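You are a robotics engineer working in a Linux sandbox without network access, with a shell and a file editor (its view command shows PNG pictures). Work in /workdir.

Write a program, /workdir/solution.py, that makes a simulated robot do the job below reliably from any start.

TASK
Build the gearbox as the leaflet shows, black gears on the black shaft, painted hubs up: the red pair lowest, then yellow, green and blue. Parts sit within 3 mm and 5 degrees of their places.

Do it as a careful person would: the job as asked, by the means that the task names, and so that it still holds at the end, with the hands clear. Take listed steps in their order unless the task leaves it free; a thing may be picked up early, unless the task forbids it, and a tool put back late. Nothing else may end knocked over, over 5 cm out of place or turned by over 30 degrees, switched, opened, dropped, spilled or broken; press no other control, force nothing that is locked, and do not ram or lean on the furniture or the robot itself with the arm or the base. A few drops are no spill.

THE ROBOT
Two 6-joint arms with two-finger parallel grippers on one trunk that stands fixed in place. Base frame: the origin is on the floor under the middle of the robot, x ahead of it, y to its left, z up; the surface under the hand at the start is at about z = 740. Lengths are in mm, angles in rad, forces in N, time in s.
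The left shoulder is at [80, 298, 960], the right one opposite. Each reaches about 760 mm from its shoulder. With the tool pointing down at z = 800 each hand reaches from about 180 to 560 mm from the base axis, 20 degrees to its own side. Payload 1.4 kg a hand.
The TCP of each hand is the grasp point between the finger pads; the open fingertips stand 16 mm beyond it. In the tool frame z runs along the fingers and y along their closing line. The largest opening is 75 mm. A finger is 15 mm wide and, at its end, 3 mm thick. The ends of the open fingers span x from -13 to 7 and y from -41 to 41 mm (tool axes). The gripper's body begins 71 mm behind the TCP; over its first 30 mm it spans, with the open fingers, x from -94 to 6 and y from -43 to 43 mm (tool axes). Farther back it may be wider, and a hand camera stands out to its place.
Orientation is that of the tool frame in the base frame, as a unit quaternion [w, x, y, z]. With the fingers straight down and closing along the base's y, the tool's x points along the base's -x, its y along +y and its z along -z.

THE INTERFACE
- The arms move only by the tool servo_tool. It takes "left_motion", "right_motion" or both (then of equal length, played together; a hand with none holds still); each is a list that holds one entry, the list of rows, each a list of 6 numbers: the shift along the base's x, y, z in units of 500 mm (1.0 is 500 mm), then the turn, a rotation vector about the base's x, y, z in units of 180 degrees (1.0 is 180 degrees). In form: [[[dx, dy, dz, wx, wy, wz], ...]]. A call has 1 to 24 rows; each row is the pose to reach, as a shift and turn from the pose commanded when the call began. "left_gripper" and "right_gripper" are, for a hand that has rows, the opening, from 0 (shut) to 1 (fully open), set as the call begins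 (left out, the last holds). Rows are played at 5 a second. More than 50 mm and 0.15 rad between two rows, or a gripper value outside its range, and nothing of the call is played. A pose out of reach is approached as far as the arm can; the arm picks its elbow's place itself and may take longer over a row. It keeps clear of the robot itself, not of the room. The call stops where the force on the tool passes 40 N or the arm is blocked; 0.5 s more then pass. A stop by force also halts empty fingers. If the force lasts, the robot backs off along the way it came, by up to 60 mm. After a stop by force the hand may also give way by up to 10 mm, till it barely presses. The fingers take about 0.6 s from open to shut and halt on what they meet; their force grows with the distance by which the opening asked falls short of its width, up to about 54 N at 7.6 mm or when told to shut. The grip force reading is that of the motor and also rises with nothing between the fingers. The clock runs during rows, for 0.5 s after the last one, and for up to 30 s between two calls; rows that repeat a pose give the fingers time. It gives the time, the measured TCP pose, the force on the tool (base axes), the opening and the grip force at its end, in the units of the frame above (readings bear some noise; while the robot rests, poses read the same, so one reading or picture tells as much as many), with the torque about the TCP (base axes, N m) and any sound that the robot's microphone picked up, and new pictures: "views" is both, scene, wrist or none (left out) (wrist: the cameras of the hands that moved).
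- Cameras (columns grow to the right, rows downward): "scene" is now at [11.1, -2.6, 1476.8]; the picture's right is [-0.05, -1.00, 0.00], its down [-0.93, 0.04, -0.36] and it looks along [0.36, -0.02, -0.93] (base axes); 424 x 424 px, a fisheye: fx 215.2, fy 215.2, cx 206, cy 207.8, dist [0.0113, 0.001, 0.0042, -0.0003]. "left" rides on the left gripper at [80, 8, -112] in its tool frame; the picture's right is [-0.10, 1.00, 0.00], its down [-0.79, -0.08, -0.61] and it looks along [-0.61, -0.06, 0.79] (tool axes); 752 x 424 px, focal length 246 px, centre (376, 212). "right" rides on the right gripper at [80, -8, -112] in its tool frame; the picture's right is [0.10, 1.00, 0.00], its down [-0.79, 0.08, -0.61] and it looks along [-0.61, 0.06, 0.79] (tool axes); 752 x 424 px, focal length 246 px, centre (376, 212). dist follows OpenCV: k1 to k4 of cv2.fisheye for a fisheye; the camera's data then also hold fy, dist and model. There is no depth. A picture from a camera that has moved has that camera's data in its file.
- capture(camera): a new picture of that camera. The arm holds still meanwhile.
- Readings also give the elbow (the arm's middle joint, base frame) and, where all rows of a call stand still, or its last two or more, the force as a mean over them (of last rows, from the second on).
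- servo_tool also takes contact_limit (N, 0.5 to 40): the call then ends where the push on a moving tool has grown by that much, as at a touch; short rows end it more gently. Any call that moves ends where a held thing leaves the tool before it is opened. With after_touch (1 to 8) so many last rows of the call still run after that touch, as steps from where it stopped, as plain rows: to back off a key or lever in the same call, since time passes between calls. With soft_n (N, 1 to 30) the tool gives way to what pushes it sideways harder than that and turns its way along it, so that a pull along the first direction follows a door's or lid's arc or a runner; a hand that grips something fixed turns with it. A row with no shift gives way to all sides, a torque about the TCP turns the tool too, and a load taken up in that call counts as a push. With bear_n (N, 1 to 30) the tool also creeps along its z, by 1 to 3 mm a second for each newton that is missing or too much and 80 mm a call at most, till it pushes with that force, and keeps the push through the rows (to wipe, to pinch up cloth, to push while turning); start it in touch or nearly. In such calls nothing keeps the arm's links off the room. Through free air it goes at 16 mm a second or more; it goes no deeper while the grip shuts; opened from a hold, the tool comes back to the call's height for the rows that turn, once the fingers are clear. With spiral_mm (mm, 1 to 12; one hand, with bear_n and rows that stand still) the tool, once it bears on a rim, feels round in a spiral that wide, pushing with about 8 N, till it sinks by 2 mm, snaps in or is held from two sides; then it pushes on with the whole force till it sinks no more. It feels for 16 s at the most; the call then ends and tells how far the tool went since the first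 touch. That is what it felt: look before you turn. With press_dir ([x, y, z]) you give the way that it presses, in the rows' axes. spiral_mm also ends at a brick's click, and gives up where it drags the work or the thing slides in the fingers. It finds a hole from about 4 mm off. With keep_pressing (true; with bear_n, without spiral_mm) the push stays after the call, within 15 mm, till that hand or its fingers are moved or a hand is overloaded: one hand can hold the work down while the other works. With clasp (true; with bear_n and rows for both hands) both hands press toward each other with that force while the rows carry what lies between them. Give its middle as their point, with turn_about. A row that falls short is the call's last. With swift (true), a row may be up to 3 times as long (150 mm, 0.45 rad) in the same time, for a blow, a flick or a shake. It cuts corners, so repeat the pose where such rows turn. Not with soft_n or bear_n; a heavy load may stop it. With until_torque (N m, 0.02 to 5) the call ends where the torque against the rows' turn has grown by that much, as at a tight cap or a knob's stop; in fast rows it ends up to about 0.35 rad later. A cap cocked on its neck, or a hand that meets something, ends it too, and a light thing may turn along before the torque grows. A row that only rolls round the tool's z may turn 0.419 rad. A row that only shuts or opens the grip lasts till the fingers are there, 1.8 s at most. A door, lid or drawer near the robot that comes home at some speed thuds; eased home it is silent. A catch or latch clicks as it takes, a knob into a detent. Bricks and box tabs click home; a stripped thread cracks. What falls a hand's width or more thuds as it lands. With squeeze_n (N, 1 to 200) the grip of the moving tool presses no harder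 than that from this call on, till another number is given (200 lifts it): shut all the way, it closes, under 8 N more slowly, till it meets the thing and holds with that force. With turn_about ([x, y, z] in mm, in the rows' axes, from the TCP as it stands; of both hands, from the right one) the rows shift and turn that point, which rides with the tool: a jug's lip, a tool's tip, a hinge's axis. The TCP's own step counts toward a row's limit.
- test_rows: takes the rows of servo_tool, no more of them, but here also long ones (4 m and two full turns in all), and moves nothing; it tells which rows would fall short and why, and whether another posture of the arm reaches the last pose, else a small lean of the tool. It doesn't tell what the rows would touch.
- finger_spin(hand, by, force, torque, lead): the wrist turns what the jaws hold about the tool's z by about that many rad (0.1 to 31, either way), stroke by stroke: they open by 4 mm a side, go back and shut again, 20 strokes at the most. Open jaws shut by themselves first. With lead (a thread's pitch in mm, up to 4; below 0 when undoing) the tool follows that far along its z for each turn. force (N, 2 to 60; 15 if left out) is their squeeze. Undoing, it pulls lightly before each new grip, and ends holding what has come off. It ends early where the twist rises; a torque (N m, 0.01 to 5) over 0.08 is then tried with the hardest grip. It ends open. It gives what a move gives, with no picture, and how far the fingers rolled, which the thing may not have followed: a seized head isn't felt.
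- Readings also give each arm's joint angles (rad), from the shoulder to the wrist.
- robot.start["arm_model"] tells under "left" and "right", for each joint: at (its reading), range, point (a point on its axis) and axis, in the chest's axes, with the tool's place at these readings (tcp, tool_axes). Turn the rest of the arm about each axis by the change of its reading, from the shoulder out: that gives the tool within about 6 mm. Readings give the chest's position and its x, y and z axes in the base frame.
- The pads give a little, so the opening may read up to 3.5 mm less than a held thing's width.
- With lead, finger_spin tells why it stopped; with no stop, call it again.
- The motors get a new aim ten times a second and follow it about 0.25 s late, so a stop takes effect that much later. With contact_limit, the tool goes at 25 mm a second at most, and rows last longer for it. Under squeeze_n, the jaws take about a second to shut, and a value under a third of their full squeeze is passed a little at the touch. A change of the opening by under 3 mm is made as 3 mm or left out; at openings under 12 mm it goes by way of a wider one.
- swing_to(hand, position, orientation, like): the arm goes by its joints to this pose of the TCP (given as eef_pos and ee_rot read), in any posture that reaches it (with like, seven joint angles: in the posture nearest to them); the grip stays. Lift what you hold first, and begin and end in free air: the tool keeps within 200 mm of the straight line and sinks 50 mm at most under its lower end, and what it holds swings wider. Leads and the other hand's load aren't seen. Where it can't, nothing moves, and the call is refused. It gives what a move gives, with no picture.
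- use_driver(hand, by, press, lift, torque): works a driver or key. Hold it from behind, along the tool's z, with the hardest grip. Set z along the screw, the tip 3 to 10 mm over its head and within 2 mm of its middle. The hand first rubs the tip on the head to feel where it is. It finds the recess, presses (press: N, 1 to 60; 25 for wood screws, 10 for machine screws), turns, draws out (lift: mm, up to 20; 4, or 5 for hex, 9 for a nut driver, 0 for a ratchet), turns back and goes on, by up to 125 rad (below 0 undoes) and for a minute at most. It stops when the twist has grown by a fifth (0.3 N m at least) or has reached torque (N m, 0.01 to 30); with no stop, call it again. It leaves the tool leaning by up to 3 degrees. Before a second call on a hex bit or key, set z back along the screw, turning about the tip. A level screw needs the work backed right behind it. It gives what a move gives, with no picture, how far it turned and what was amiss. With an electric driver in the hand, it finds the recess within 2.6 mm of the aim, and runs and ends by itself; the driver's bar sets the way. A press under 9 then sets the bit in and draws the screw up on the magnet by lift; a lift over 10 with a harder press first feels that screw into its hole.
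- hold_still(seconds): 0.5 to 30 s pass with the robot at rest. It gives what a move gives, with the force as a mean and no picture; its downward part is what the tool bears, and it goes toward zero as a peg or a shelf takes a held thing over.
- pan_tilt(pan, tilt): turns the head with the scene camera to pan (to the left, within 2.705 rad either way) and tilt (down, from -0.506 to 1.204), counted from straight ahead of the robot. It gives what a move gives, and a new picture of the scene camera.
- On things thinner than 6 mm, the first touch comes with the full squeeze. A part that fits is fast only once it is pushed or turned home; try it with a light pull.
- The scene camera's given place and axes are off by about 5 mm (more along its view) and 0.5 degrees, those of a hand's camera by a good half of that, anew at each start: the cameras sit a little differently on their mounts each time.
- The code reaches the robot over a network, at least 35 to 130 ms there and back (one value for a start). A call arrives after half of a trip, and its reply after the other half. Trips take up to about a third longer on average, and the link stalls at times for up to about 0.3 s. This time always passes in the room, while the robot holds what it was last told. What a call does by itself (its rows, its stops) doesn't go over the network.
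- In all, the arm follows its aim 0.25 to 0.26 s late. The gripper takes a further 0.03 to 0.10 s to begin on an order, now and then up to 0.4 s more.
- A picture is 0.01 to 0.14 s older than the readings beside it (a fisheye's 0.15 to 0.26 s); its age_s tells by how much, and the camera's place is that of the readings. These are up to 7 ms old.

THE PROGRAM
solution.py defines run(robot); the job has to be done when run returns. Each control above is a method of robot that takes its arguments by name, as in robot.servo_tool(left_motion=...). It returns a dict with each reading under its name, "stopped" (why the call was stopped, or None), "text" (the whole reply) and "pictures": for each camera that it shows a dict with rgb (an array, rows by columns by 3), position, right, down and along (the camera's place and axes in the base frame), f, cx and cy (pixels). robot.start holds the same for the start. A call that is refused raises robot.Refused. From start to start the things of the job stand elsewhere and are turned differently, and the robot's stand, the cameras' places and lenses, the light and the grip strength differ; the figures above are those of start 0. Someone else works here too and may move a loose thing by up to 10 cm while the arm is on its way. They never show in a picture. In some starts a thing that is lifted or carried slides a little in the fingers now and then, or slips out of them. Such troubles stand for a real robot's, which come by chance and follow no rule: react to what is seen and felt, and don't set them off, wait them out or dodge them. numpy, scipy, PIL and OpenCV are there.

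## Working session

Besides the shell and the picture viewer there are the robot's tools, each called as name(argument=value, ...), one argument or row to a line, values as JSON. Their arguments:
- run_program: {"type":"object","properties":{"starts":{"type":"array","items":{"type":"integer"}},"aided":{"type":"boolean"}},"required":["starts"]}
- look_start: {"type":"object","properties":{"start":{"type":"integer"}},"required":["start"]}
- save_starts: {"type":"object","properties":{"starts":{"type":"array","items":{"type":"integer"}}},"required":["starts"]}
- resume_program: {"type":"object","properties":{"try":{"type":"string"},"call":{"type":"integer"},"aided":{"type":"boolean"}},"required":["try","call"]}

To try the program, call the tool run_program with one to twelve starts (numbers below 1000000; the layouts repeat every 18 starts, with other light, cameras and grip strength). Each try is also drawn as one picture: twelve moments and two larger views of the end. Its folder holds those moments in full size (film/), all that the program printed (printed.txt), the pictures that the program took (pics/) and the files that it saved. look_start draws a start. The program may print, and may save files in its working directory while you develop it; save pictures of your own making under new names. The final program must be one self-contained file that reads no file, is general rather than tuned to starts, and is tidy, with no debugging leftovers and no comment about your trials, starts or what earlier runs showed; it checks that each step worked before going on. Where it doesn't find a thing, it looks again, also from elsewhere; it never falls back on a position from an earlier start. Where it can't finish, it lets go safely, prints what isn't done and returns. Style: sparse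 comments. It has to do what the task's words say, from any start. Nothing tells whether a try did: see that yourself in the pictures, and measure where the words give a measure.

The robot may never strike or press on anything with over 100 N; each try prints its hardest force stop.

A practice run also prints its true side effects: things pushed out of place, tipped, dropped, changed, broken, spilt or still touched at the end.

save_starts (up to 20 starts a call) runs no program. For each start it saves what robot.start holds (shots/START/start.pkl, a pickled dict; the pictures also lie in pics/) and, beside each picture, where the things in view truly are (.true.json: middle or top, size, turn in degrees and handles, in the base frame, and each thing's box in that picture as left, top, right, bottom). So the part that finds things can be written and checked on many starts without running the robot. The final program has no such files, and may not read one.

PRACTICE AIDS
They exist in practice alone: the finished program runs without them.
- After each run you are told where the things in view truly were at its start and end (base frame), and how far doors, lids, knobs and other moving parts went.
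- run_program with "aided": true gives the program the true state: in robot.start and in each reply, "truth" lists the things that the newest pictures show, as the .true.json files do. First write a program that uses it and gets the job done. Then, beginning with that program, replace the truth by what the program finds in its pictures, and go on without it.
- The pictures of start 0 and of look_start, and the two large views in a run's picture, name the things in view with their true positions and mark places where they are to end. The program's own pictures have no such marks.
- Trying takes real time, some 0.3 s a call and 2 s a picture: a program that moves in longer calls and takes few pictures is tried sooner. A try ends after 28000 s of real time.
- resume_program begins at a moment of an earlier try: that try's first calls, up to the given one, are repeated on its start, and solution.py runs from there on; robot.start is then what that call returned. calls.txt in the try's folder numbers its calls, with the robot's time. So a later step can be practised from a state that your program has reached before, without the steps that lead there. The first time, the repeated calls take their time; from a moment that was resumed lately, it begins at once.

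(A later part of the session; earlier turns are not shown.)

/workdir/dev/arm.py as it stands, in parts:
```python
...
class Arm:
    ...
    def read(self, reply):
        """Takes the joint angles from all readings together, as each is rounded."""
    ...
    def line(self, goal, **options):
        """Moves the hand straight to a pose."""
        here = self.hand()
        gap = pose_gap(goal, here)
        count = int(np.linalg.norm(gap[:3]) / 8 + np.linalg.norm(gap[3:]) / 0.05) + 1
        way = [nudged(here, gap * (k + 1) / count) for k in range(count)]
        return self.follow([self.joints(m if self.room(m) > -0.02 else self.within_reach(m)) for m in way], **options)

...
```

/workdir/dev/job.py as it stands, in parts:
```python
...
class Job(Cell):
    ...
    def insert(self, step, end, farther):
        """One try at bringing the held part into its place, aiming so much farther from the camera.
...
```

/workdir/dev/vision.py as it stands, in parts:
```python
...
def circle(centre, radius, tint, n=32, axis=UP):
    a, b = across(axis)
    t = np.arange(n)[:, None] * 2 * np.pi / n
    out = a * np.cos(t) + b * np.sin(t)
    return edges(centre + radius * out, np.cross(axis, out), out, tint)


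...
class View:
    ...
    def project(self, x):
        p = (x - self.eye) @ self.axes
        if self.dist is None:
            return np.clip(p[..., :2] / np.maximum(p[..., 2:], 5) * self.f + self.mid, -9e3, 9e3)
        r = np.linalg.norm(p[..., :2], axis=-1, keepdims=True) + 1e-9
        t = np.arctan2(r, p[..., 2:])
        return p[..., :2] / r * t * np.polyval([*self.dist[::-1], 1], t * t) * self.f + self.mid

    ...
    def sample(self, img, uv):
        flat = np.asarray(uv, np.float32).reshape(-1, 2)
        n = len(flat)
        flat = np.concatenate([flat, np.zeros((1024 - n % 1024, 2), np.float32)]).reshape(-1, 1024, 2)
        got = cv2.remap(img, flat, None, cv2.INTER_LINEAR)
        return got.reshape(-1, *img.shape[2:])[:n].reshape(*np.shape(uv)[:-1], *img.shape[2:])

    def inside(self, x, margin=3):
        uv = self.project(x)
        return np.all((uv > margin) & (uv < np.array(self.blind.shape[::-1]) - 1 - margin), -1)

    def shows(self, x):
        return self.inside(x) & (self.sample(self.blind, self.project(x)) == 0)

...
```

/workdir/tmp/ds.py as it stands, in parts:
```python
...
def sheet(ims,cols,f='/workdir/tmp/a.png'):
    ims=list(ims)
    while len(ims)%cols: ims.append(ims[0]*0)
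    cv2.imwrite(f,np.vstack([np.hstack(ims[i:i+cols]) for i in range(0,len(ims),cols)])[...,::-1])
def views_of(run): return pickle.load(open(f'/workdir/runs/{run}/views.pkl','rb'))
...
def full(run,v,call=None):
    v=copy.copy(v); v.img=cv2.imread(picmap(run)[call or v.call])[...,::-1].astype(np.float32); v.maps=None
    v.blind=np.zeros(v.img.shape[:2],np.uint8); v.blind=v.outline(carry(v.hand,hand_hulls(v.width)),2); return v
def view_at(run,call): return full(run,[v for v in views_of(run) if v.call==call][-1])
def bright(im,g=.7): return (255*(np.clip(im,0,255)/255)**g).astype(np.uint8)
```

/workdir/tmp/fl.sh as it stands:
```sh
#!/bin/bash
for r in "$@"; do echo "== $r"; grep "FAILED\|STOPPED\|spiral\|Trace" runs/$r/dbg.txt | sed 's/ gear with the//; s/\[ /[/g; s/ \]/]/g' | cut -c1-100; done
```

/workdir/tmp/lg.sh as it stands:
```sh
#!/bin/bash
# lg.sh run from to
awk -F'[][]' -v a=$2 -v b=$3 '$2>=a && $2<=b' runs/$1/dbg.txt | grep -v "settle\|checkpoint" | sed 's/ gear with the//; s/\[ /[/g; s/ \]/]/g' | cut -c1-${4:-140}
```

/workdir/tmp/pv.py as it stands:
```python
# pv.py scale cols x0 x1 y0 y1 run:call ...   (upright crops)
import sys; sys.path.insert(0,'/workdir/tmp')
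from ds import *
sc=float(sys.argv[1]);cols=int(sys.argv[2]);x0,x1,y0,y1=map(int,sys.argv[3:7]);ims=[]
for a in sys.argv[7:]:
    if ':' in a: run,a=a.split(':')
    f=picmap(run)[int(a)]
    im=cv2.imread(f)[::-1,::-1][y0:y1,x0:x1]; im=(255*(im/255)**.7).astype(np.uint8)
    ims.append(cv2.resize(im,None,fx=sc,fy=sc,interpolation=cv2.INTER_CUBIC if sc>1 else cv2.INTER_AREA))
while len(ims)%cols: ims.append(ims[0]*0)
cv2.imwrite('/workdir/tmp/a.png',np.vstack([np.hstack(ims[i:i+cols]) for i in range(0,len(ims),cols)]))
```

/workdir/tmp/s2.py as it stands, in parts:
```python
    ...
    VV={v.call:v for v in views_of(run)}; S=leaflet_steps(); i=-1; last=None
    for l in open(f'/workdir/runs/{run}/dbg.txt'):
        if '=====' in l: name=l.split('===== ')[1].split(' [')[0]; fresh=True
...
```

run_program(
  starts=[21,23,22,24,29,30,31,33],
  aided=true,
)

```text
start 21: the program ran to its end; ended at 1024 s after 440 calls; force stops 0; side effects: none; picture: runs/023_start21/film.png
truly, at the start (base frame, mm): ball bearing middle [515.0, 299.0, 759.0], turned -179.0 degrees; main shaft middle [624.0, 210.0, 804.0], turned -90.0 degrees; thrust washer middle [624.0, 285.0, 763.0], turned -90.0 degrees; dowel pin middle [529.0, 250.0, 765.0], turned -44.0 degrees; ball bearing middle [505.0, -291.0, 759.0], turned 168.0 degrees; output shaft middle [624.0, -90.0, 801.0], turned -90.0 degrees; thrust washer middle [624.0, -165.0, 763.0], turned -90.0 degrees; smallest black gear middle [306.0, 303.0, 746.0], turned 93.0 degrees; largest silver gear middle [391.0, -40.0, 760.0], turned 51.0 degrees; small black gear middle [582.0, 229.0, 760.0], turned 73.0 degrees; large silver gear middle [517.0, -144.0, 760.0], turned 173.0 degrees; large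 black gear middle [347.0, 125.0, 760.0], turned -72.0 degrees; small silver gear middle [326.0, -148.0, 755.0], turned 171.0 degrees; largest black gear middle [406.0, 140.0, 760.0], turned 91.0 degrees; smallest silver gear middle [628.0, -229.0, 760.0], turned 2.0 degrees; shift drum middle [391.0, -228.0, 799.0], turned -23.0 degrees
truly, at the end (base frame, mm): main shaft middle [519.0, 81.0, 818.0], turned -109.0 degrees; dowel pin middle [519.0, 134.0, 846.0], turned -56.0 degrees; output shaft middle [519.0, 39.0, 815.0], turned -69.0 degrees; dowel pin middle [519.0, -14.0, 846.0], turned 34.0 degrees; largest silver gear middle [519.0, 39.0, 795.0], turned 86.0 degrees; small black gear middle [520.0, 81.0, 808.0], turned 18.0 degrees; large silver gear middle [520.0, 39.0, 808.0], turned -123.0 degrees; large black gear middle [520.0, 81.0, 821.0], turned -87.0 degrees; small silver gear middle [520.0, 39.0, 821.0], turned -138.0 degrees; largest black gear middle [520.0, 81.0, 834.0], turned 76.0 degrees; smallest silver gear middle [520.0, 40.0, 834.0], turned 24.0 degrees; shift drum middle [569.0, 60.0, 814.0], turned 8.0 degrees; end plate middle [540.0, 60.0, 851.0], turned -90.0 degrees
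The gearbox is built.

start 23: the program ran to its end; ended at 1083 s after 492 calls; force stops 0; side effects: none; picture: runs/023_start23/film.png
truly, at the start (base frame, mm): ball bearing middle [463.0, 134.0, 759.0], turned 35.0 degrees; main shaft middle [624.0, 110.0, 804.0], turned -90.0 degrees; dowel pin middle [390.0, 232.0, 765.0], turned -126.0 degrees; ball bearing middle [516.0, -388.0, 759.0], turned 55.0 degrees; output shaft middle [624.0, -190.0, 801.0], turned -90.0 degrees; dowel pin middle [641.0, -55.0, 765.0], turned 174.0 degrees; largest silver gear middle [342.0, -196.0, 760.0], turned 18.0 degrees; small black gear middle [331.0, 22.0, 755.0], turned -35.0 degrees; large silver gear middle [370.0, -357.0, 760.0], turned -147.0 degrees; large black gear middle [534.0, 128.0, 760.0], turned -102.0 degrees; small silver gear middle [644.0, -422.0, 760.0], turned -93.0 degrees; largest black gear middle [343.0, 100.0, 760.0], turned -42.0 degrees; smallest silver gear middle [334.0, -73.0, 758.0], turned 153.0 degrees; shift drum middle [526.0, -262.0, 799.0], turned -74.0 degrees; end plate middle [459.0, 311.0, 770.0], turned 0.0 degrees; gearbox board middle [504.0, -40.0, 758.0], turned -90.0 degrees
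truly, at the end (base frame, mm): ball bearing middle [520.0, -19.0, 783.0], turned 22.0 degrees; main shaft middle [520.0, -20.0, 818.0], turned -101.0 degrees; dowel pin middle [519.0, 33.0, 847.0], turned -143.0 degrees; output shaft middle [520.0, -61.0, 815.0], turned -73.0 degrees; dowel pin middle [520.0, -115.0, 847.0], turned 132.0 degrees; smallest black gear middle [520.0, -19.0, 795.0], turned 142.0 degrees; largest silver gear middle [520.0, -62.0, 795.0], turned 61.0 degrees; small black gear middle [520.0, -19.0, 808.0], turned -139.0 degrees; large silver gear middle [520.0, -62.0, 808.0], turned -77.0 degrees; large black gear middle [520.0, -20.0, 821.0], turned -135.0 degrees; small silver gear middle [520.0, -62.0, 821.0], turned -31.0 degrees; largest black gear middle [520.0, -20.0, 834.0], turned -49.0 degrees; smallest silver gear middle [520.0, -62.0, 834.0], turned 52.0 degrees; shift drum middle [569.0, -40.0, 814.0], turned -31.0 degrees; end plate middle [540.0, -41.0, 851.0], turned -90.0 degrees
The gearbox is built.

start 22: the program ran to its end; ended at 929 s after 422 calls; force stops 0; side effects: none; picture: runs/023_start22/film.png
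truly, at the start (base frame, mm): ball bearing middle [520.0, 231.0, 759.0], turned -176.0 degrees; main shaft middle [674.0, 160.0, 804.0], turned -90.0 degrees; dowel pin middle [407.0, 211.0, 765.0], turned -169.0 degrees; ball bearing middle [382.0, -4.0, 755.0], turned -179.0 degrees; output shaft middle [674.0, -140.0, 801.0], turned -90.0 degrees; dowel pin middle [454.0, 19.0, 765.0], turned 35.0 degrees; smallest black gear middle [437.0, 278.0, 760.0], turned 83.0 degrees; largest silver gear middle [524.0, -339.0, 760.0], turned -43.0 degrees; small black gear middle [709.0, 372.0, 760.0], turned 76.0 degrees; large silver gear middle [384.0, -242.0, 759.0], turned -26.0 degrees; large black gear middle [544.0, 167.0, 760.0], turned 47.0 degrees; small silver gear middle [624.0, -296.0, 760.0], turned 59.0 degrees; largest black gear middle [410.0, 96.0, 760.0], turned -117.0 degrees; smallest silver gear middle [734.0, -351.0, 754.0], turned 105.0 degrees; shift drum middle [460.0, -188.0, 799.0], turned 44.0 degrees; end plate middle [509.0, 361.0, 770.0], turned 0.0 degrees
truly, at the end (base frame, mm): main shaft middle [570.0, 31.0, 818.0], turned -110.0 degrees; dowel pin middle [570.0, 84.0, 846.0], turned -171.0 degrees; output shaft middle [570.0, -11.0, 815.0], turned -78.0 degrees; dowel pin middle [570.0, -64.0, 846.0], turned 28.0 degrees; largest silver gear middle [570.0, -11.0, 795.0], turned 20.0 degrees; small black gear middle [570.0, 31.0, 808.0], turned 66.0 degrees; large silver gear middle [570.0, -11.0, 808.0], turned 48.0 degrees; large black gear middle [570.0, 31.0, 821.0], turned 13.0 degrees; small silver gear middle [570.0, -11.0, 821.0], turned 105.0 degrees; largest black gear middle [570.0, 31.0, 834.0], turned -117.0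 degrees; smallest silver gear middle [570.0, -11.0, 834.0], turned 150.0 degrees; shift drum middle [620.0, 10.0, 814.0], turned 70.0 degrees; end plate middle [591.0, 10.0, 851.0], turned -90.0 degrees
The gearbox is built.

start 24: the program ran to its end; ended at 956 s after 439 calls; force stops 0; side effects: none; picture: runs/023_start24/film.png
truly, at the start (base frame, mm): ball bearing middle [540.0, 303.0, 759.0], turned -39.0 degrees; main shaft middle [624.0, 210.0, 804.0], turned -90.0 degrees; thrust washer middle [624.0, 285.0, 763.0], turned -90.0 degrees; dowel pin middle [420.0, 187.0, 765.0], turned -110.0 degrees; ball bearing middle [482.0, -284.0, 759.0], turned 64.0 degrees; output shaft middle [624.0, -90.0, 801.0], turned -90.0 degrees; thrust washer middle [624.0, -165.0, 763.0], turned -90.0 degrees; smallest black gear middle [589.0, 458.0, 760.0], turned -124.0 degrees; largest silver gear middle [412.0, -110.0, 760.0], turned -25.0 degrees; small black gear middle [343.0, 185.0, 760.0], turned -110.0 degrees; large silver gear middle [384.0, 19.0, 760.0], turned 68.0 degrees; large black gear middle [553.0, 216.0, 760.0], turned -5.0 degrees; small silver gear middle [594.0, -330.0, 760.0], turned -69.0 degrees; largest black gear middle [332.0, 261.0, 757.0], turned -115.0 degrees; smallest silver gear middle [330.0, -218.0, 756.0], turned -151.0 degrees; shift drum middle [489.0, -107.0, 799.0], turned -171.0 degrees
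truly, at the end (base frame, mm): main shaft middle [519.0, 81.0, 818.0], turned -100.0 degrees; dowel pin middle [519.0, 134.0, 846.0], turned -112.0 degrees; output shaft middle [519.0, 39.0, 815.0], turned -69.0 degrees; dowel pin middle [534.0, -8.0, 779.0], turned -155.0 degrees; largest silver gear middle [519.0, 39.0, 795.0], turned 10.0 degrees; small black gear middle [519.0, 81.0, 808.0], turned -151.0 degrees; large silver gear middle [519.0, 40.0, 808.0], turned 78.0 degrees; large black gear middle [519.0, 81.0, 821.0], turned -53.0 degrees; small silver gear middle [520.0, 40.0, 821.0], turned -23.0 degrees; largest black gear middle [520.0, 81.0, 834.0], turned -176.0 degrees; smallest silver gear middle [520.0, 40.0, 834.0], turned -134.0 degrees; shift drum middle [569.0, 60.0, 815.0], turned -133.0 degrees; end plate middle [541.0, 60.0, 851.0], turned -90.0 degrees
The gearbox is built.

start 29: the program ran to its end; ended at 966 s after 427 calls; force stops 0; side effects: none; picture: runs/023_start29/film.png
truly, at the start (base frame, mm): ball bearing middle [551.0, 193.0, 759.0], turned -103.0 degrees; main shaft middle [624.0, 110.0, 804.0], turned -90.0 degrees; dowel pin middle [558.0, 148.0, 765.0], turned 84.0 degrees; ball bearing middle [334.0, -241.0, 756.0], turned 60.0 degrees; output shaft middle [624.0, -190.0, 801.0], turned -90.0 degrees; thrust washer middle [624.0, -265.0, 763.0], turned -90.0 degrees; dowel pin middle [582.0, -435.0, 765.0], turned 156.0 degrees; smallest black gear middle [371.0, 173.0, 760.0], turned -164.0 degrees; largest silver gear middle [331.0, -326.0, 758.0], turned -127.0 degrees; small black gear middle [470.0, 241.0, 760.0], turned -94.0 degrees; large silver gear middle [331.0, -146.0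, 757.0], turned -27.0 degrees; large black gear middle [605.0, 361.0, 760.0], turned 100.0 degrees; small silver gear middle [637.0, -429.0, 760.0], turned -172.0 degrees; largest black gear middle [459.0, 183.0, 760.0], turned -120.0 degrees; smallest silver gear middle [473.0, -384.0, 760.0], turned 83.0 degrees; shift drum middle [541.0, -392.0, 799.0], turned 25.0 degrees
truly, at the end (base frame, mm): ball bearing middle [519.0, -19.0, 783.0], turned -138.0 degrees; main shaft middle [519.0, -19.0, 818.0], turned -110.0 degrees; dowel pin middle [519.0, 34.0, 846.0], turned 72.0 degrees; output shaft middle [519.0, -61.0, 815.0], turned -70.0 degrees; dowel pin middle [519.0, -114.0, 846.0], turned -167.0 degrees; smallest black gear middle [520.0, -19.0, 795.0], turned 139.0 degrees; largest silver gear middle [519.0, -61.0, 795.0], turned -55.0 degrees; small black gear middle [520.0, -19.0, 808.0], turned -91.0 degrees; large silver gear middle [519.0, -61.0, 808.0], turned 11.0 degrees; large black gear middle [520.0, -19.0, 821.0], turned 47.0 degrees; small silver gear middle [519.0, -61.0, 821.0], turned -125.0 degrees; largest black gear middle [520.0, -19.0, 834.0], turned -141.0 degrees; smallest silver gear middle [519.0, -61.0, 834.0], turned 141.0 degrees; shift drum middle [569.0, -40.0, 814.0], turned 79.0 degrees; end plate middle [540.0, -40.0, 851.0], turned -90.0 degrees
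The gearbox is built.

start 30: the program ran to its end; ended at 1549 s after 690 calls; force stops 0; side effects: none; picture: runs/023_start30/film.png
truly, at the start (base frame, mm): ball bearing middle [358.0, 46.0, 759.0], turned 48.0 degrees; main shaft middle [624.0, 60.0, 804.0], turned -90.0 degrees; thrust washer middle [624.0, 135.0, 763.0], turned -90.0 degrees; dowel pin middle [433.0, 170.0, 765.0], turned -71.0 degrees; ball bearing middle [519.0, -343.0, 759.0], turned -150.0 degrees; output shaft middle [624.0, -240.0, 801.0], turned -90.0 degrees; thrust washer middle [624.0, -315.0, 763.0], turned -90.0 degrees; dowel pin middle [643.0, -360.0, 765.0], turned -86.0 degrees; smallest black gear middle [639.0, 269.0, 760.0], turned 118.0 degrees; largest silver gear middle [328.0, -270.0, 757.0], turned 65.0 degrees; small black gear middle [424.0, 130.0, 760.0], turned 58.0 degrees; large silver gear middle [454.0, -439.0, 760.0], turned 23.0 degrees; large black gear middle [403.0, -21.0, 760.0], turned -125.0 degrees; small silver gear middle [334.0, -372.0, 758.0], turned -79.0 degrees; largest black gear middle [543.0, 94.0, 760.0], turned -124.0 degrees; smallest silver gear middle [350.0, -89.0, 760.0], turned -112.0 degrees
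truly, at the end (base frame, mm): ball bearing middle [520.0, -71.0, 783.0], turned -66.0 degrees; main shaft middle [521.0, -73.0, 818.0], turned -105.0 degrees; thrust washer middle [521.0, -73.0, 842.0], turned -106.0 degrees; output shaft middle [520.0, -116.0, 815.0], turned -71.0 degrees; thrust washer middle [520.0, -117.0, 842.0], turned -70.0 degrees; dowel pin middle [520.0, -166.0, 846.0], turned -68.0 degrees; smallest black gear middle [520.0, -72.0, 795.0], turned 120.0 degrees; largest silver gear middle [520.0, -114.0, 795.0], turned 136.0 degrees; small black gear middle [520.0, -72.0, 808.0], turned 112.0 degrees; large silver gear middle [520.0, -115.0, 808.0], turned 107.0 degrees; large black gear middle [520.0, -73.0, 821.0], turned -106.0 degrees; small silver gear middle [520.0, -116.0, 821.0], turned -20.0 degrees; largest black gear middle [521.0, -73.0, 834.0], turned -135.0 degrees; smallest silver gear middle [520.0, -117.0, 834.0], turned -89.0 degrees; shift drum middle [570.0, -92.0, 814.0], turned 34.0 degrees; end plate middle [553.0, 210.0, 761.0], turned -90.0 degrees
While clearing up: row 1 steps farther than a row can; nothing moved
Not fitted: end plate

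start 31: the program ran to its end; ended at 1162 s after 539 calls; force stops 0; side effects: none; picture: runs/023_start31/film.png
truly, at the start (base frame, mm): ball bearing middle [521.0, 94.0, 759.0], turned -28.0 degrees; main shaft middle [624.0, 60.0, 804.0], turned -90.0 degrees; dowel pin middle [377.0, 21.0, 765.0], turned -159.0 degrees; ball bearing middle [462.0, -241.0, 759.0], turned 30.0 degrees; output shaft middle [624.0, -240.0, 801.0], turned -90.0 degrees; thrust washer middle [624.0, -315.0, 763.0], turned -90.0 degrees; dowel pin middle [480.0, -450.0, 765.0], turned 8.0 degrees; smallest black gear middle [572.0, 103.0, 760.0], turned 10.0 degrees; largest silver gear middle [538.0, -432.0, 760.0], turned 164.0 degrees; small black gear middle [640.0, 216.0, 760.0], turned -88.0 degrees; large silver gear middle [404.0, -80.0, 760.0], turned 147.0 degrees; large black gear middle [458.0, 57.0, 760.0], turned 12.0 degrees; small silver gear middle [531.0, -230.0, 760.0], turned -176.0 degrees; largest black gear middle [332.0, 165.0, 757.0], turned -66.0 degrees; smallest silver gear middle [444.0, -323.0, 760.0], turned 114.0 degrees; shift drum middle [354.0, -337.0, 799.0], turned -76.0 degrees
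truly, at the end (base frame, mm): ball bearing middle [520.0, -70.0, 783.0], turned -44.0 degrees; main shaft middle [520.0, -71.0, 818.0], turned -111.0 degrees; thrust washer middle [521.0, -72.0, 842.0], turned -112.0 degrees; dowel pin middle [519.0, -16.0, 846.0], turned 179.0 degrees; output shaft middle [520.0, -113.0, 815.0], turned -82.0 degrees; thrust washer middle [520.0, -114.0, 842.0], turned -73.0 degrees; dowel pin middle [519.0, -165.0, 846.0], turned 41.0 degrees; smallest black gear middle [520.0, -70.0, 795.0], turned 11.0 degrees; largest silver gear middle [520.0, -112.0, 795.0], turned -112.0 degrees; small black gear middle [520.0, -71.0, 808.0], turned -84.0 degrees; large silver gear middle [520.0, -113.0, 808.0], turned -178.0 degrees; large black gear middle [520.0, -71.0, 821.0], turned 24.0 degrees; small silver gear middle [520.0, -113.0, 821.0], turned -63.0 degrees; largest black gear middle [521.0, -72.0, 834.0], turned -23.0 degrees; smallest silver gear middle [520.0, -114.0, 834.0], turned 171.0 degrees; shift drum middle [569.0, -90.0, 814.0], turned -64.0 degrees
Not fitted: end plate

start 33: the program ran to its end; ended at 929 s after 408 calls; force stops 0; side effects: none; picture: runs/023_start33/film.png
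truly, at the start (base frame, mm): ball bearing middle [560.0, 248.0, 759.0], turned -56.0 degrees; main shaft middle [624.0, 160.0, 804.0], turned -90.0 degrees; thrust washer middle [624.0, 235.0, 763.0], turned -90.0 degrees; dowel pin middle [434.0, 100.0, 765.0], turned 78.0 degrees; ball bearing middle [362.0, -13.0, 759.0], turned 121.0 degrees; output shaft middle [624.0, -140.0, 801.0], turned -90.0 degrees; thrust washer middle [624.0, -215.0, 763.0], turned -90.0 degrees; dowel pin middle [392.0, 31.0, 765.0], turned 103.0 degrees; smallest black gear middle [356.0, 280.0, 760.0], turned 133.0 degrees; largest silver gear middle [425.0, -325.0, 760.0], turned 137.0 degrees; small black gear middle [331.0, 183.0, 755.0], turned 93.0 degrees; large silver gear middle [549.0, -155.0, 760.0], turned -90.0 degrees; large black gear middle [374.0, 101.0, 760.0], turned 51.0 degrees; small silver gear middle [458.0, -199.0, 760.0], turned -164.0 degrees; largest black gear middle [433.0, 198.0, 760.0], turned 1.0 degrees; smallest silver gear middle [346.0, -256.0, 760.0], turned -169.0 degrees
truly, at the end (base frame, mm): main shaft middle [519.0, 31.0, 818.0], turned -109.0 degrees; dowel pin middle [519.0, 84.0, 846.0], turned 75.0 degrees; output shaft middle [519.0, -11.0, 815.0], turned -67.0 degrees; dowel pin middle [519.0, -64.0, 846.0], turned 86.0 degrees; largest silver gear middle [519.0, -11.0, 795.0], turned -149.0 degrees; large silver gear middle [519.0, -10.0, 808.0], turned -44.0 degrees; large black gear middle [519.0, 31.0, 821.0], turned 33.0 degrees; small silver gear middle [519.0, -10.0, 821.0], turned -128.0 degrees; largest black gear middle [520.0, 32.0, 834.0], turned -26.0 degrees; smallest silver gear middle [519.0, -10.0, 834.0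], turned -123.0 degrees; shift drum middle [570.0, 10.0, 814.0], turned -140.0 degrees; end plate middle [541.0, 10.0, 851.0], turned -90.0 degrees
The gearbox is built.
```

```bash
cd /workdir; tmp/fl.sh 023_start21 023_start23 023_start22 023_start24 023_start29 023_start30 023_start31 023_start33 | grep -v spiral; grep -c spiral runs/023_*/dbg.txt
```

```text
== 023_start21
[110] FAILED the arm was stopped (out of reach)
== 023_start23
[159] STOPPED stopped in row 5 (left hand): the force on the tool changed by as much as was asked; t
[192] STOPPED stopped in row 6 (right hand): the held thing left the tool; the commanded pose is now
[192] FAILED the arm was stopped (stopped in row 6 (right hand): the held thing left the tool; the c
[200] FAILED the silver yellow hub has moved
[437] STOPPED stopped in row 5 (right hand): the force on the tool changed by as much as was asked; 
[438] STOPPED stopped in row 5 (right hand): the force on the tool changed by as much as was asked; 
[439] STOPPED stopped in row 5 (right hand): the force on the tool changed by as much as was asked; 
[473] STOPPED stopped in row 3 (left hand): it sank and bears again, or is held from two sides; the 
[475] STOPPED stopped in row 8 (left hand): the force on the tool changed by as much as was asked; t
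[476] STOPPED stopped in row 7 (left hand): the force on the tool changed by as much as was asked; t
[488] STOPPED stopped in row 3 (left hand): it sank and bears again, or is held from two sides; the 
== 023_start22
[174] STOPPED stopped in row 4 (right hand): the force on the tool changed by as much as was asked; 
[398] STOPPED stopped in row 3 (right hand): it sank and bears again, or is held from two sides; the
== 023_start24
[248] STOPPED stopped in row 5 (left hand): the force on the tool changed by as much as was asked; t
[411] STOPPED stopped in row 3 (right hand): it sank and bears again, or is held from two sides; the
== 023_start29
[46] STOPPED stopped in row 5 (right hand): the force on the tool changed by as much as was asked; t
== 023_start30
[129] STOPPED stopped in row 5 (right hand): the force on the tool changed by as much as was asked; 
[321] STOPPED stopped in row 3 (right hand): it sank and bears again, or is held from two sides; the
[420] FAILED the end plate did not go in
[449] STOPPED stopped in row 9 (left hand): the force on the tool changed by as much as was asked; t
[450] STOPPED stopped in row 6 (left hand): the force on the tool changed by as much as was asked; t
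[451] STOPPED stopped in row 5 (left hand): the force on the tool changed by as much as was asked; t
[467] STOPPED stopped in row 8 (left hand): the force on the tool changed by as much as was asked; t
[474] FAILED the end plate has shifted in the fingers
[504] STOPPED stopped in row 10 (left hand): the force on the tool changed by as much as was asked; 
[531] FAILED the end plate has shifted in the fingers
[559] STOPPED stopped in row 8 (left hand): the force on the tool changed by as much as was asked; t
[560] STOPPED stopped in row 7 (left hand): the force on the tool changed by as much as was asked; t
[561] STOPPED stopped in row 7 (left hand): the force on the tool changed by as much as was asked; t
[568] FAILED the end plate has shifted in the fingers
[574] STOPPED stopped in row 11 (left hand): the force on the tool changed by as much as was asked; 
[601] STOPPED stopped in row 10 (left hand): the force on the tool changed by as much as was asked; 
[608] FAILED the end plate has shifted in the fingers
[642] STOPPED stopped in row 8 (left hand): the force on the tool changed by as much as was asked; t
[659] STOPPED stopped in row 3 (left hand): it sank and bears again, or is held from two sides; the 
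[670] STOPPED stopped in row 3 (left hand): it sank and bears again, or is held from two sides; the 
[674] FAILED the end plate has shifted in the fingers
[685] FAILED the end plate has moved
[686] FAILED row 1 steps farther than a row can; nothing moved
[687] FAILED row 1 steps farther than a row can; nothing moved
== 023_start31
[330] STOPPED stopped in row 3 (right hand): it sank and bears again, or is held from two sides; the
[402] FAILED the end plate has shifted in the fingers
[461] FAILED the fingers missed the end plate
[471] FAILED the fingers missed the end plate
[485] FAILED the fingers missed the end plate
[495] FAILED the fingers missed the end plate
[505] FAILED the fingers missed the end plate
[515] FAILED the fingers missed the end plate
[525] FAILED the fingers missed the end plate
[537] FAILED the fingers missed the end plate
== 023_start33
[204] STOPPED stopped in row 3 (right hand): it sank and bears again, or is held from two sides; the
runs/023_start21/dbg.txt:0
runs/023_start22/dbg.txt:1
runs/023_start23/dbg.txt:3
runs/023_start24/dbg.txt:1
runs/023_start29/dbg.txt:0
runs/023_start30/dbg.txt:5
runs/023_start31/dbg.txt:1
runs/023_start33/dbg.txt:3
```

```bash
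cd /workdir; tmp/lg.sh 023_start24 400 420 150; echo; tmp/lg.sh 023_start30 385 475 150
```

```text
[402] in hand 0.71 tilt 0.29 slid 0.00 share 0.36 [0.1 -0.21 0.06] [-0.09 -0.05 -0.]
[402] truth in hand [4.9 2.4 0.5] [1]
[410] entered False [3.71 -70.96 89.36] [-0.1, -1.0, 5.1]
[411] STOPPED stopped in row 3 (right hand): it sank and bears again, or is held from two sides; the commanded pose is now the measured one 897.90
[411] spiral [31.11 -56.29 55.56] [1.2, 0.4, 0.2]
[412] down False [8.27 -70.39 82.15] end 81.00 [2.5, 2.2, -1.0]
[414] placed 0.32 0.82
[414] truth placed [15. 6. -67.5] [0]
[418] placed 0.50 0.20
[418] truth placed [15. 6. -67.5] [0]
[418] ===== end plate [-60. 330. 14.] 0.00
[418] plan left cost 1.30 pick 0.29 pitch 30.00 width 24 own 0.45 via None
[420] sight 0.86 share 0.88 seen 3.75 [-0.19 0.14 0.16]

[388] entered False [0.64 -0.81 111.66] [-0.8, 1.1, 0.8]
[389] spiral [2.75 0.47 109.58] [-2.5, 0.0, 6.1]
[390] down False [0.45 -6.71 107.14] end 89.80 [-1.8, 3.4, 13.1]
[391] down False [1.13 -7.86 105.47] end 89.80 [-1.6, 3.9, 17.0]
[392] down False [2. -9.94 105.54] end 89.80 [-2.5, 4.0, 18.4]
[397] in hand 0.70 tilt 4.58 slid -4.08 share 0.56 [0.13 -0.11 -0.07] [-0.09 -0.33 -0.43]
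[400] in hand 0.84 tilt 0.47 slid 0.00 share 0.63 [0.04 0.06 -0.03] [0.02 -0.31 -0.]
[404] entered False [-0.59 -3.01 111.43] [0.0, 0.9, 0.5]
[405] down False [-0.17 -10.2 110.19] end 89.80 [-1.7, 2.8, 8.0]
[406] down False [0.21 -12.3 109.95] end 89.80 [-0.9, 3.3, 11.4]
[407] down False [1.44 -14.69 109.68] end 89.80 [-2.6, 4.8, 11.9]
[411] in hand 0.84 tilt 0.42 slid 0.00 share 0.63 [0.05 -0.2 -0.04] [0.04 -0.36 -0.03]
[415] entered False [0.74 -1.31 111.93] [-0.8, 0.7, -0.8]
[416] spiral [-1.62 -4.42 111.2] [1.9, 0.8, 8.0]
[417] down False [1.57 -8.78 108.92] end 89.80 [-1.5, 2.2, 15.6]
[418] down False [2.94 -10.41 107.07] end 89.80 [-1.4, 3.6, 19.0]
[419] down False [2.88 -12.27 107.01] end 89.80 [-0.8, 5.2, 19.9]
[420] FAILED the end plate did not go in
[425] in hand 0.78 tilt 3.60 slid 0.00 share 0.65 [0.05 -0.11 0.12] [-0.11 -0.37 -0.09]
[427] set down [-10.46 299.15 28.09] [-13. 299. 29.28]
[429] ===== end plate [-13. 299. 5.] 0.00
[429] plan left cost 8.65 pick 0.65 pitch 0.00 width 26 own 3.77 via None
[431] sight 1.11 share 0.92 seen 1.95 [2.09 -4.8 0.06]
[432] sight 0.81 share 0.87 seen 1.34 [0.61 -0.88 0.1]
[437] gripped 25.00 26 [-0.13 0.17 0.84]
[440] in hand 0.71 tilt 1.08 slid 0.00 share 0.63 [-0.13 -0.71 -0.42] [0.31 -0.11 -0.34]
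[448] entered False [-0.76 0.25 107.02] [0.9, -0.1, -0.6]
[449] STOPPED stopped in row 9 (left hand): the force on the tool changed by as much as was asked; the commanded pose now lies on the row's line, as f
[449] down True [-1.76 -5.2 106.09] end 89.80 [-1.2, 3.3, 3.8]
[450] STOPPED stopped in row 6 (left hand): the force on the tool changed by as much as was asked; the commanded pose now lies on the row's line, as f
[450] down True [-1.84 -5. 104.88] end 89.80 [-2.4, 2.7, 1.9]
[451] STOPPED stopped in row 5 (left hand): the force on the tool changed by as much as was asked; the commanded pose now lies on the row's line, as f
[451] down True [-1.87 -5.04 105.17] end 89.80 [-1.7, 3.4, 5.1]
[455] in hand 0.66 tilt 13.94 slid 13.43 share 0.56 [-0.07 0.1 -0.31] [0.66 0.24 0.41]
[458] in hand 0.82 tilt 0.52 slid 0.00 share 0.47 [0.01 -0.05 -0.06] [-0.01 -0.09 0.08]
[466] entered False [-0.81 2.19 109.03] [-1.0, 0.5, -0.4]
[467] STOPPED stopped in row 8 (left hand): the force on the tool changed by as much as was asked; the commanded pose now lies on the row's line, as f
[467] down True [-0.06 -2.69 109.26] end 89.80 [-2.0, 2.1, 2.8]
[468] down False [-0.17 -6.01 100.53] end 89.80 [-4.4, 6.6, 10.6]
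[469] down False [-1.47 -7.9 99.92] end 89.80 [-0.8, 6.8, 14.5]
[474] in hand 0.92 tilt 13.78 slid 14.52 share 0.71 [0.09 -0.02 -0.36] [0.1 0.4 -0.48]
[474] FAILED the end plate has shifted in the fingers
```

```bash
cd /workdir; tmp/lg.sh 023_start24 392 402 150; echo; tmp/lg.sh 023_start30 370 388 150; grep "truth placed" runs/023_start30/dbg.txt | tr -s ' ' | cut -c1-60 | paste - - - ; python3 tmp/pv.py 1 2 180 580 60 360 023_start24:402 414 023_start30:383 397
```

```text
[393] believed 0.34 0.35 [154.27 -313.94 -3.] 0.00
[393] search 0.53 [155.11 -314.7 -3.] 0.00 0:0.53/0.39
[393] truth studied [1.9 -0.3 -0.5] [0]
[393] plan right cost 0.56 pick 0.14 pitch 40.00 width 8 own 0.14 via None
[394] sight 0.65 share 0.63 seen 0.52 [-1.46 -1.36 -0.02]
[395] sight 0.27 share 0.41 seen 0.62 [-0.24 0.01 -0.01]
[398] gripped 6.30 8 [1.74 0.24 0.79]
[398] truth at grip [4.6 -1. -0.5] [1]
[402] in hand 0.71 tilt 0.29 slid 0.00 share 0.36 [0.1 -0.21 0.06] [-0.09 -0.05 -0.]
[402] truth in hand [4.9 2.4 0.5] [1]

[374] gripped 25.20 26 [1.7 -0.42 -1.07]
[377] in hand 0.69 tilt 14.20 slid 11.42 share 0.59 [-0.02 0.02 -0.44] [0.24 0.18 0.21]
[380] in hand 0.72 tilt 0.15 slid 0.00 share 0.61 [0.02 0.05 -0.02] [0.36 -0.03 0.05]
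[388] entered False [0.64 -0.81 111.66] [-0.8, 1.1, 0.8]
[35] truth placed [ 0. 0. -1.] [0]	[50] truth placed [ 0. 0. -1.] [0]	[70] truth placed [ 0. 0. -0.5] [0]
[91] truth placed [ 0. 0. -0.5] [0]	[113] truth placed [ 0. 0. -1.] [0]	[148] truth placed [-1. 0. -1.] [0]
[168] truth placed [ 0. 1. -1.] [0]	[172] truth placed [ 0. 1. -1.] [0]	[187] truth placed [ 0. 0. -1.] [0]
[205] truth placed [ 0. 0. -1.] [0]	[238] truth placed [-1. 0. -1.] [0]	[257] truth placed [ 2. 0. -1.] [0]
[272] truth placed [-1. 0. -1.] [0]	[291] truth placed [ 2. 0. -0.5] [0]	[307] truth placed [ 0. 0. -0.5] [0]
[324] truth placed [ 0.2 0. -0.3] [0]	[346] truth placed [ 0. 0. -0.5] [0]	[366] truth placed [ 0. 0. -0.5] [0]Traceback (most recent call last):
  File "/workdir/tmp/pv.py", line 7, in <module>
    f=picmap(run)[int(a)]
      ~~~~~~~~~~~^^^^^^^^
KeyError: 383
```

```bash
cd /workdir; python3 tmp/pv.py 1.2 3 210 540 110 400 023_start24:395 402 414 023_start30:377 380 397
```

```text
(no output)
```

View /workdir/tmp/a.png

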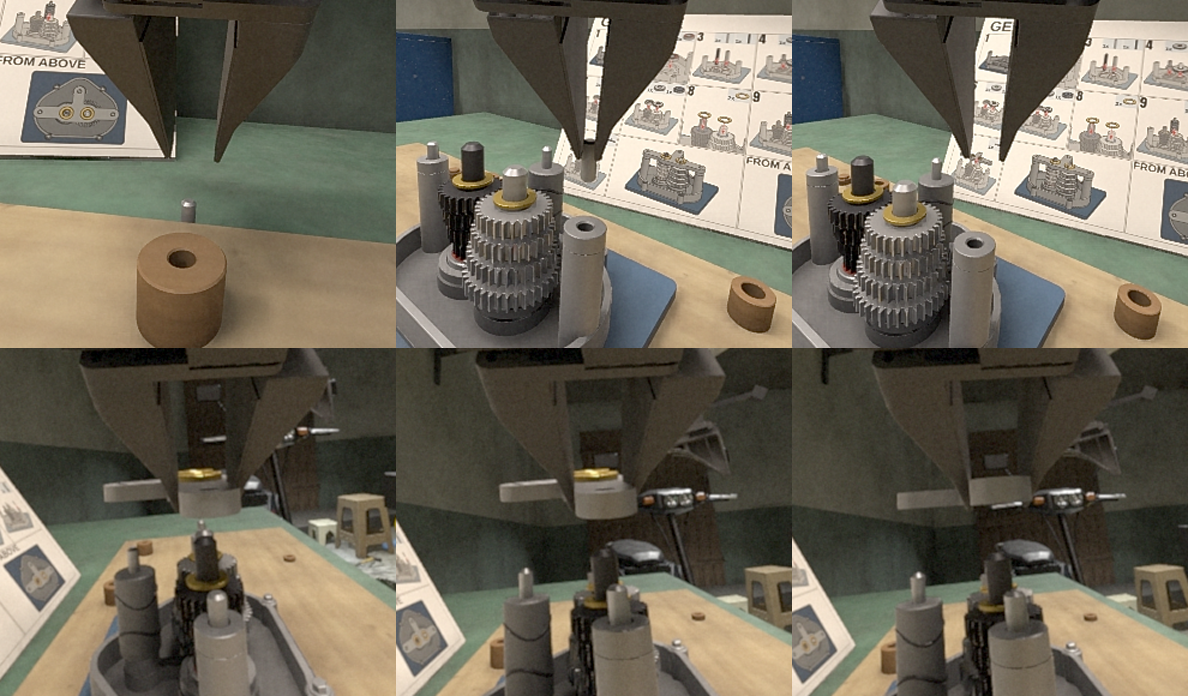

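```bash
cd /workdir; tmp/lg.sh 023_start31 372 472 130; grep -h "plan.*width 2[46] " runs/023_*/dbg.txt | head -20 | cut -c1-100
```

```text
[373] sight 1.15 share 0.94 seen 2.18 [-0.19 0.07 -0.15]
[374] sight 0.74 share 0.86 seen 1.17 [0.23 0.2 0.36]
[381] gripped 25.30 26 [-1.02 0.51 -1.18]
[384] in hand 0.75 tilt 14.52 slid 14.05 share 0.58 [-0.06 0.01 0.42] [0.03 -0.54 0.53]
[387] in hand 0.79 tilt 0.13 slid 0.00 share 0.58 [0.03 0.05 0.06] [-0.04 -0.03 0.01]
[393] entered False [-0.49 0.24 109.68] [-2.4, 0.5, -0.4]
[394] down False [-2.05 -8.06 108.9] end 89.80 [-2.6, 5.0, 10.8]
[395] down False [-2.23 -9.36 108.96] end 89.80 [-3.5, 3.2, 11.3]
[396] down False [0.99 -12.63 109.42] end 89.80 [-1.7, 2.9, 11.5]
[400] in hand 0.77 tilt 5.47 slid 5.18 share 0.71 [-0.15 0.03 1.37] [-1.23 -0.26 0.53]
[402] in hand 0.67 tilt 9.05 slid 13.25 share 0.16 [0.02 -0.02 -0.03] [-0.22 -0.02 -0.06]
[402] FAILED the end plate has shifted in the fingers
[406] in hand 0.85 tilt 14.70 slid 11.37 share 0.57 [-0.15 0.05 0.09] [-0.13 0.15 0.66]
[408] set down [-14.15 299.78 14.21] [-13. 299. 14.03]
[410] ===== end plate [-13. 299. 5.] 0.00
[414] believed 1.28 0.99 [-13.24 290.82 4.78] 0.17
[414] plan left cost 9.09 pick 0.01 pitch 10.00 width 24 own 0.77 via [0. 0. 1. -13. 299. 0.]
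[415] sight 1.27 share 0.98 seen 4.01 [0.23 0.04 0.07]
[416] sight 1.26 share 0.91 seen 4.37 [0.36 0.39 -0.04]
[423] gripped 23.20 24 [0.07 -0.81 -0.62]
[427] in hand 0.79 tilt 0.51 slid 0.00 share 0.84 [0.11 0.33 -0.63] [0.05 -0.24 -0.04]
[429] set down [-14.3 299.61 2.79] [-13. 299. 0.]
[431] ===== end plate [-13. 299. 5.] 0.00
[431] plan right cost 5.52 pick 0.19 pitch -45.00 width 24 own 0.77 via [0. 0. 1. -37. -319. 0.]
[436] sight 0.59 share 0.34 seen 2.79 [0. 0. 0.]
[437] sight 0.29 share 0.26 seen 1.66 [0. 0. 0.]
[446] gripped 23.60 24 [1.01 0.8 0.44]
[450] in hand 0.43 tilt 1.54 slid -3.87 share 0.35 [0.51 0.13 0.4] [0.29 -0.37 0.26]
[452] set down [-37.88 -319.76 -0.23] [-37.26 -319. 1.05]
[454] ===== end plate [-37. -319. 5.] 0.00
[454] plan right cost 1.68 pick 0.06 pitch 25.00 width 24 own 0.77 via None
[456] sight 0.90 share 0.81 seen 4.23 [3.21 -1.37 0.08]
[457] sight 0.73 share 0.77 seen 3.55 [0.13 -0.05 0.01]
[460] gripped 0.00 24 [-0.03 0.12 -1.03]
[461] FAILED the fingers missed the end plate
[461] ===== end plate [-33.66 -320.42 5.1] 0.24
[465] believed 0.86 0.84 [-33.66 -320.27 5.17] 0.32
[465] plan right cost 2.11 pick 0.06 pitch 25.00 width 24 own 0.98 via None
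[466] sight 0.90 share 0.79 seen 4.35 [-0.05 -0.14 -0.05]
[467] sight 0.82 share 0.79 seen 3.56 [-0.46 -0.32 -0.2]
[470] gripped 0.00 24 [0.52 0.8 0.05]
[471] FAILED the fingers missed the end plate
[471] ===== end plate [-34.18 -320.74 4.92] 0.32
[325] plan left cost 0.28 pick 0.08 pitch 30.00 width 26 own 0.03 via None
[346] plan right cost 0.30 pick 0.08 pitch 30.00 width 26 own 0.03 via None
[417] plan left cost 1.33 pick 0.31 pitch 30.00 width 24 own 0.45 via None
[304] plan left cost 0.46 pick 0.14 pitch 40.00 width 26 own 0.03 via None
[325] plan right cost 0.46 pick 0.14 pitch 40.00 width 26 own 0.03 via None
[401] plan left cost 3.97 pick 0.47 pitch 40.00 width 24 own 0.77 via None
[328] plan left cost 0.28 pick 0.08 pitch 30.00 width 26 own 0.03 via None
[353] plan right cost 0.24 pick 0.06 pitch 25.00 width 26 own 0.03 via None
[449] plan left cost 2.43 pick 0.51 pitch 40.00 width 24 own 0.77 via None
[306] plan left cost 0.27 pick 0.09 pitch 25.00 width 26 own 0.03 via None
[326] plan right cost 0.34 pick 0.11 pitch 35.00 width 26 own 0.03 via None
[418] plan left cost 1.30 pick 0.29 pitch 30.00 width 24 own 0.45 via None
[310] plan left cost 0.28 pick 0.08 pitch 30.00 width 26 own 0.03 via None
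[331] plan right cost 0.23 pick 0.06 pitch 25.00 width 26 own 0.03 via None
[406] plan left cost 2.45 pick 0.52 pitch 40.00 width 24 own 0.77 via None
[272] plan left cost 0.46 pick 0.14 pitch 40.00 width 26 own 0.03 via None
[291] plan right cost 0.23 pick 0.06 pitch 25.00 width 26 own 0.03 via None
[366] plan left cost 7.56 pick 0.23 pitch 0.00 width 26 own 3.45 via None
[429] plan left cost 8.65 pick 0.65 pitch 0.00 width 26 own 3.77 via None
[486] plan left cost 9.43 pick 0.79 pitch 0.00 width 26 own 4.08 via None
```

```bash
cd /workdir; python3 tmp/pv.py 0.8 3 130 620 60 424 023_start31:415 436 437 450 457 465
```

```text
(no output)
```

View /workdir/tmp/a.png

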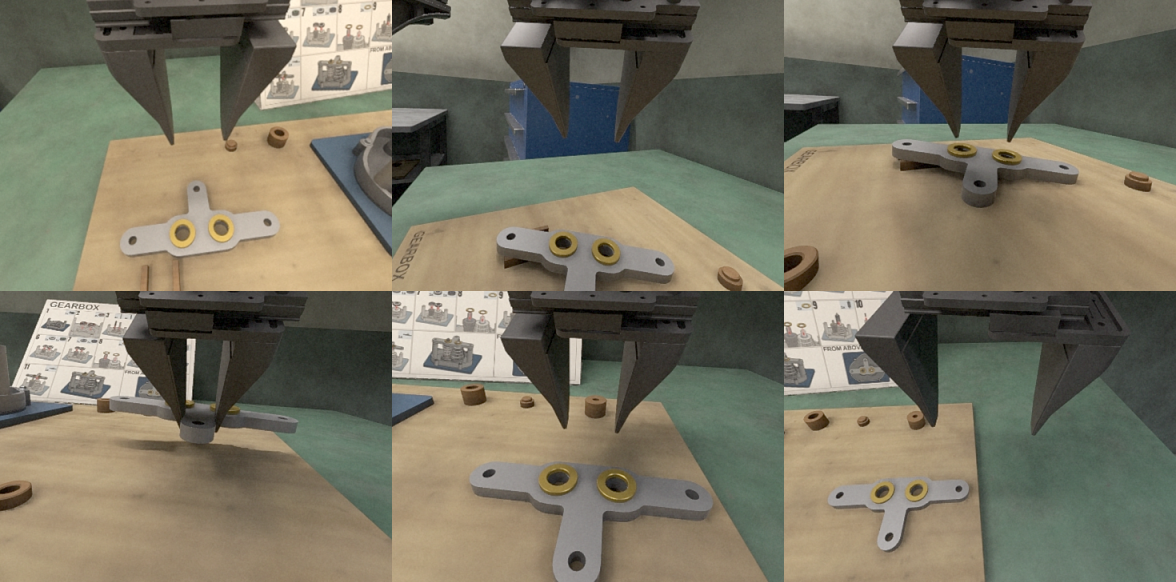

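```bash
cd /workdir; cat > tmp/t.py <<'E'
import sys; sys.path.insert(0,'/workdir/tmp')
from ds import *
run='023_start31'
ims=[]
for c in (411,412,413,414):
    try: v=view_at(run,c)
    except Exception as e: continue
    g=np.stack(np.meshgrid(np.arange(60,-180,-.6),np.arange(420,240,-.6),[9.],indexing='ij'),-1)[:,:,0]
    im=bright(v.sample(v.img,v.project(g))).copy()
    for x in range(-160,60,20): cv2.line(im,(0,int((60-x)/.6)),(8,int((60-x)/.6)),(255,0,0)); cv2.putText(im,str(x),(10,int((60-x)/.6)+4),0,.35,(0,0,255))
    for y in range(260,420,20): cv2.line(im,(int((420-y)/.6),0),(int((420-y)/.6),8),(255,0,0)); cv2.putText(im,str(y),(int((420-y)/.6)-10,20),0,.35,(0,0,255))
    ims.append(im)
sheet(ims,len(ims))
import re
for run in sorted(os.path.basename(d) for d in glob.glob('runs/023_*')):
    t=open(f'runs/{run}/dbg.txt').read()
    calls=[int(m) for m in re.findall(r'\[(\d+)\] placed',t)]; 
    starts=[int(m) for m in re.findall(r'\[(\d+)\] ===== dowel',t)]; end=int(re.findall(r'\[(\d+)\] ===== end plate',t)[0])
    out=[]
    for v in views_of(run):
        if starts[0]<v.call<=end:
            r=[]
            for s in (1,-1):
                c=np.array([0,s*PILLAR_Y,PILLAR_TOP])
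                if np.linalg.norm(v.eye-c)<330 and v.inside(c[None])[0]:
                    w=full(run,v)
                    if not w.shows(c[None])[0]: r.append('--'); continue
                    a,b=(np.median(w.sample(w.img,w.project(circle(c,q,ANY,12)[:,0]))) for q in (1.5,7.5))
                    r.append('%.2f'%(a/b))
                else: r.append('--')
            out.append(f"{v.call}{'*' if v.call in calls else ''}:"+'/'.join(r))
    print(run,' '.join(o for o in out if '--/--' not in o))
E
python3 tmp/t.py; grep -h "in hand 0" runs/023_start2[12349]/dbg.txt runs/023_start33/dbg.txt | awk -F'[][]' '$2>400' | cut -c1-110 | tail -12
```

```text
[412] in hand 0.95 tilt 0.54 slid 0.00 share 0.64 [-0.08 -0.02 -0.06] [-0.19 -0.11 0. ]
[428] in hand 0.81 tilt 0.08 slid 0.00 share 0.90 [-0. 0.05 -0.78] [ 0.01 -0.31 -0.01]
[410] in hand 0.78 tilt 0.55 slid 0.00 share 0.84 [ 0.36 -0.21 -0.21] [ 0.03 -0.11 0.01]
[402] in hand 0.52 tilt 0.60 slid 0.00 share 0.37 [-0.24 0. 0.05] [-0.03 0.02 0. ]
[430] in hand 0.83 tilt 0.44 slid 0.00 share 0.44 [ 0.09 0.08 -0.52] [ 0.18 0.07 -0. ]
[444] in hand 0.79 tilt 0.27 slid 0.00 share 0.49 [ 0.09 -0. -0.04] [-0. 0. -0.]
[464] in hand 0.68 tilt 0.71 slid 0.00 share 0.75 [-0.21 -0.1 -1.04] [ 0.04 -0.27 0.21]
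[479] in hand 0.62 tilt 5.29 slid -2.14 share 0.84 [-0.31 -0.02 -0.03] [-0.26 0.32 -0.19]
[402] in hand 0.71 tilt 0.29 slid 0.00 share 0.36 [ 0.1 -0.21 0.06] [-0.09 -0.05 -0. ]
[427] in hand 0.74 tilt 0.62 slid 0.00 share 0.90 [-1.63 -0.19 -0. ] [-0.08 0.05 0.35]
[415] in hand 0.79 tilt 0.37 slid 0.00 share 0.85 [ 1.39 -0.02 -0.61] [-0.15 -0.06 -0.01]Traceback (most recent call last):
  File "/workdir/tmp/t.py", line 25, in <module>
    if np.linalg.norm(v.eye-c)<330 and v.inside(c[None])[0]:
                                       ~~~~~~~~^^^^^^^^^
  File "/workdir/dev/vision.py", line 134, in inside
    return np.all((uv > margin) & (uv < np.array(self.blind.shape[::-1]) - 1 - margin), -1)
                                                 ^^^^^^^^^^^^^^^^
AttributeError: 'NoneType' object has no attribute 'shape'
```

```bash
cd /workdir; sed -i 's/if np.linalg.norm(v.eye-c)<330 and v.inside(c\[None\])\[0\]:/if np.linalg.norm(v.eye-c)<330:/' tmp/t.py; python3 tmp/t.py
```

```text
023_start21 385:0.32/-- 386:0.28/-- 393:0.38/0.31 402*:0.71/0.31 412:0.44/0.15 417*:0.43/0.55
023_start22 372:0.41/0.29 377*:0.78/0.23 379:--/0.22 380:--/0.71 389:0.45/0.11 401*:0.45/0.58
023_start23 402:0.41/0.46 413*:0.78/0.39 414:0.62/0.36 415:0.78/-- 418:0.31/-- 419:1.81/-- 430:0.55/0.28 444:0.54/0.25 449*:0.51/0.51
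023_start24 368:0.28/-- 378:0.38/0.30 389*:0.73/0.31 402:0.42/0.13 414*:0.46/0.12 416:0.48/0.24 417:--/0.14
023_start29 374:0.31/-- 375:0.39/0.91 382:0.39/0.28 387*:0.80/0.23 399:0.52/0.13 406*:0.51/0.59
023_start30 335:0.39/0.53 346*:0.79/0.48 361:0.53/0.24 366*:0.49/0.65
023_start31 336:0.22/-- 337:0.65/-- 344:0.07/0.35 351*:0.57/-- 360:0.53/0.22 371*:0.50/0.59
023_start33 353:--/0.48 361:0.38/0.28 368*:0.75/0.24 370:0.51/0.23 371:--/0.34 378:0.49/0.07 385*:0.46/0.55
```

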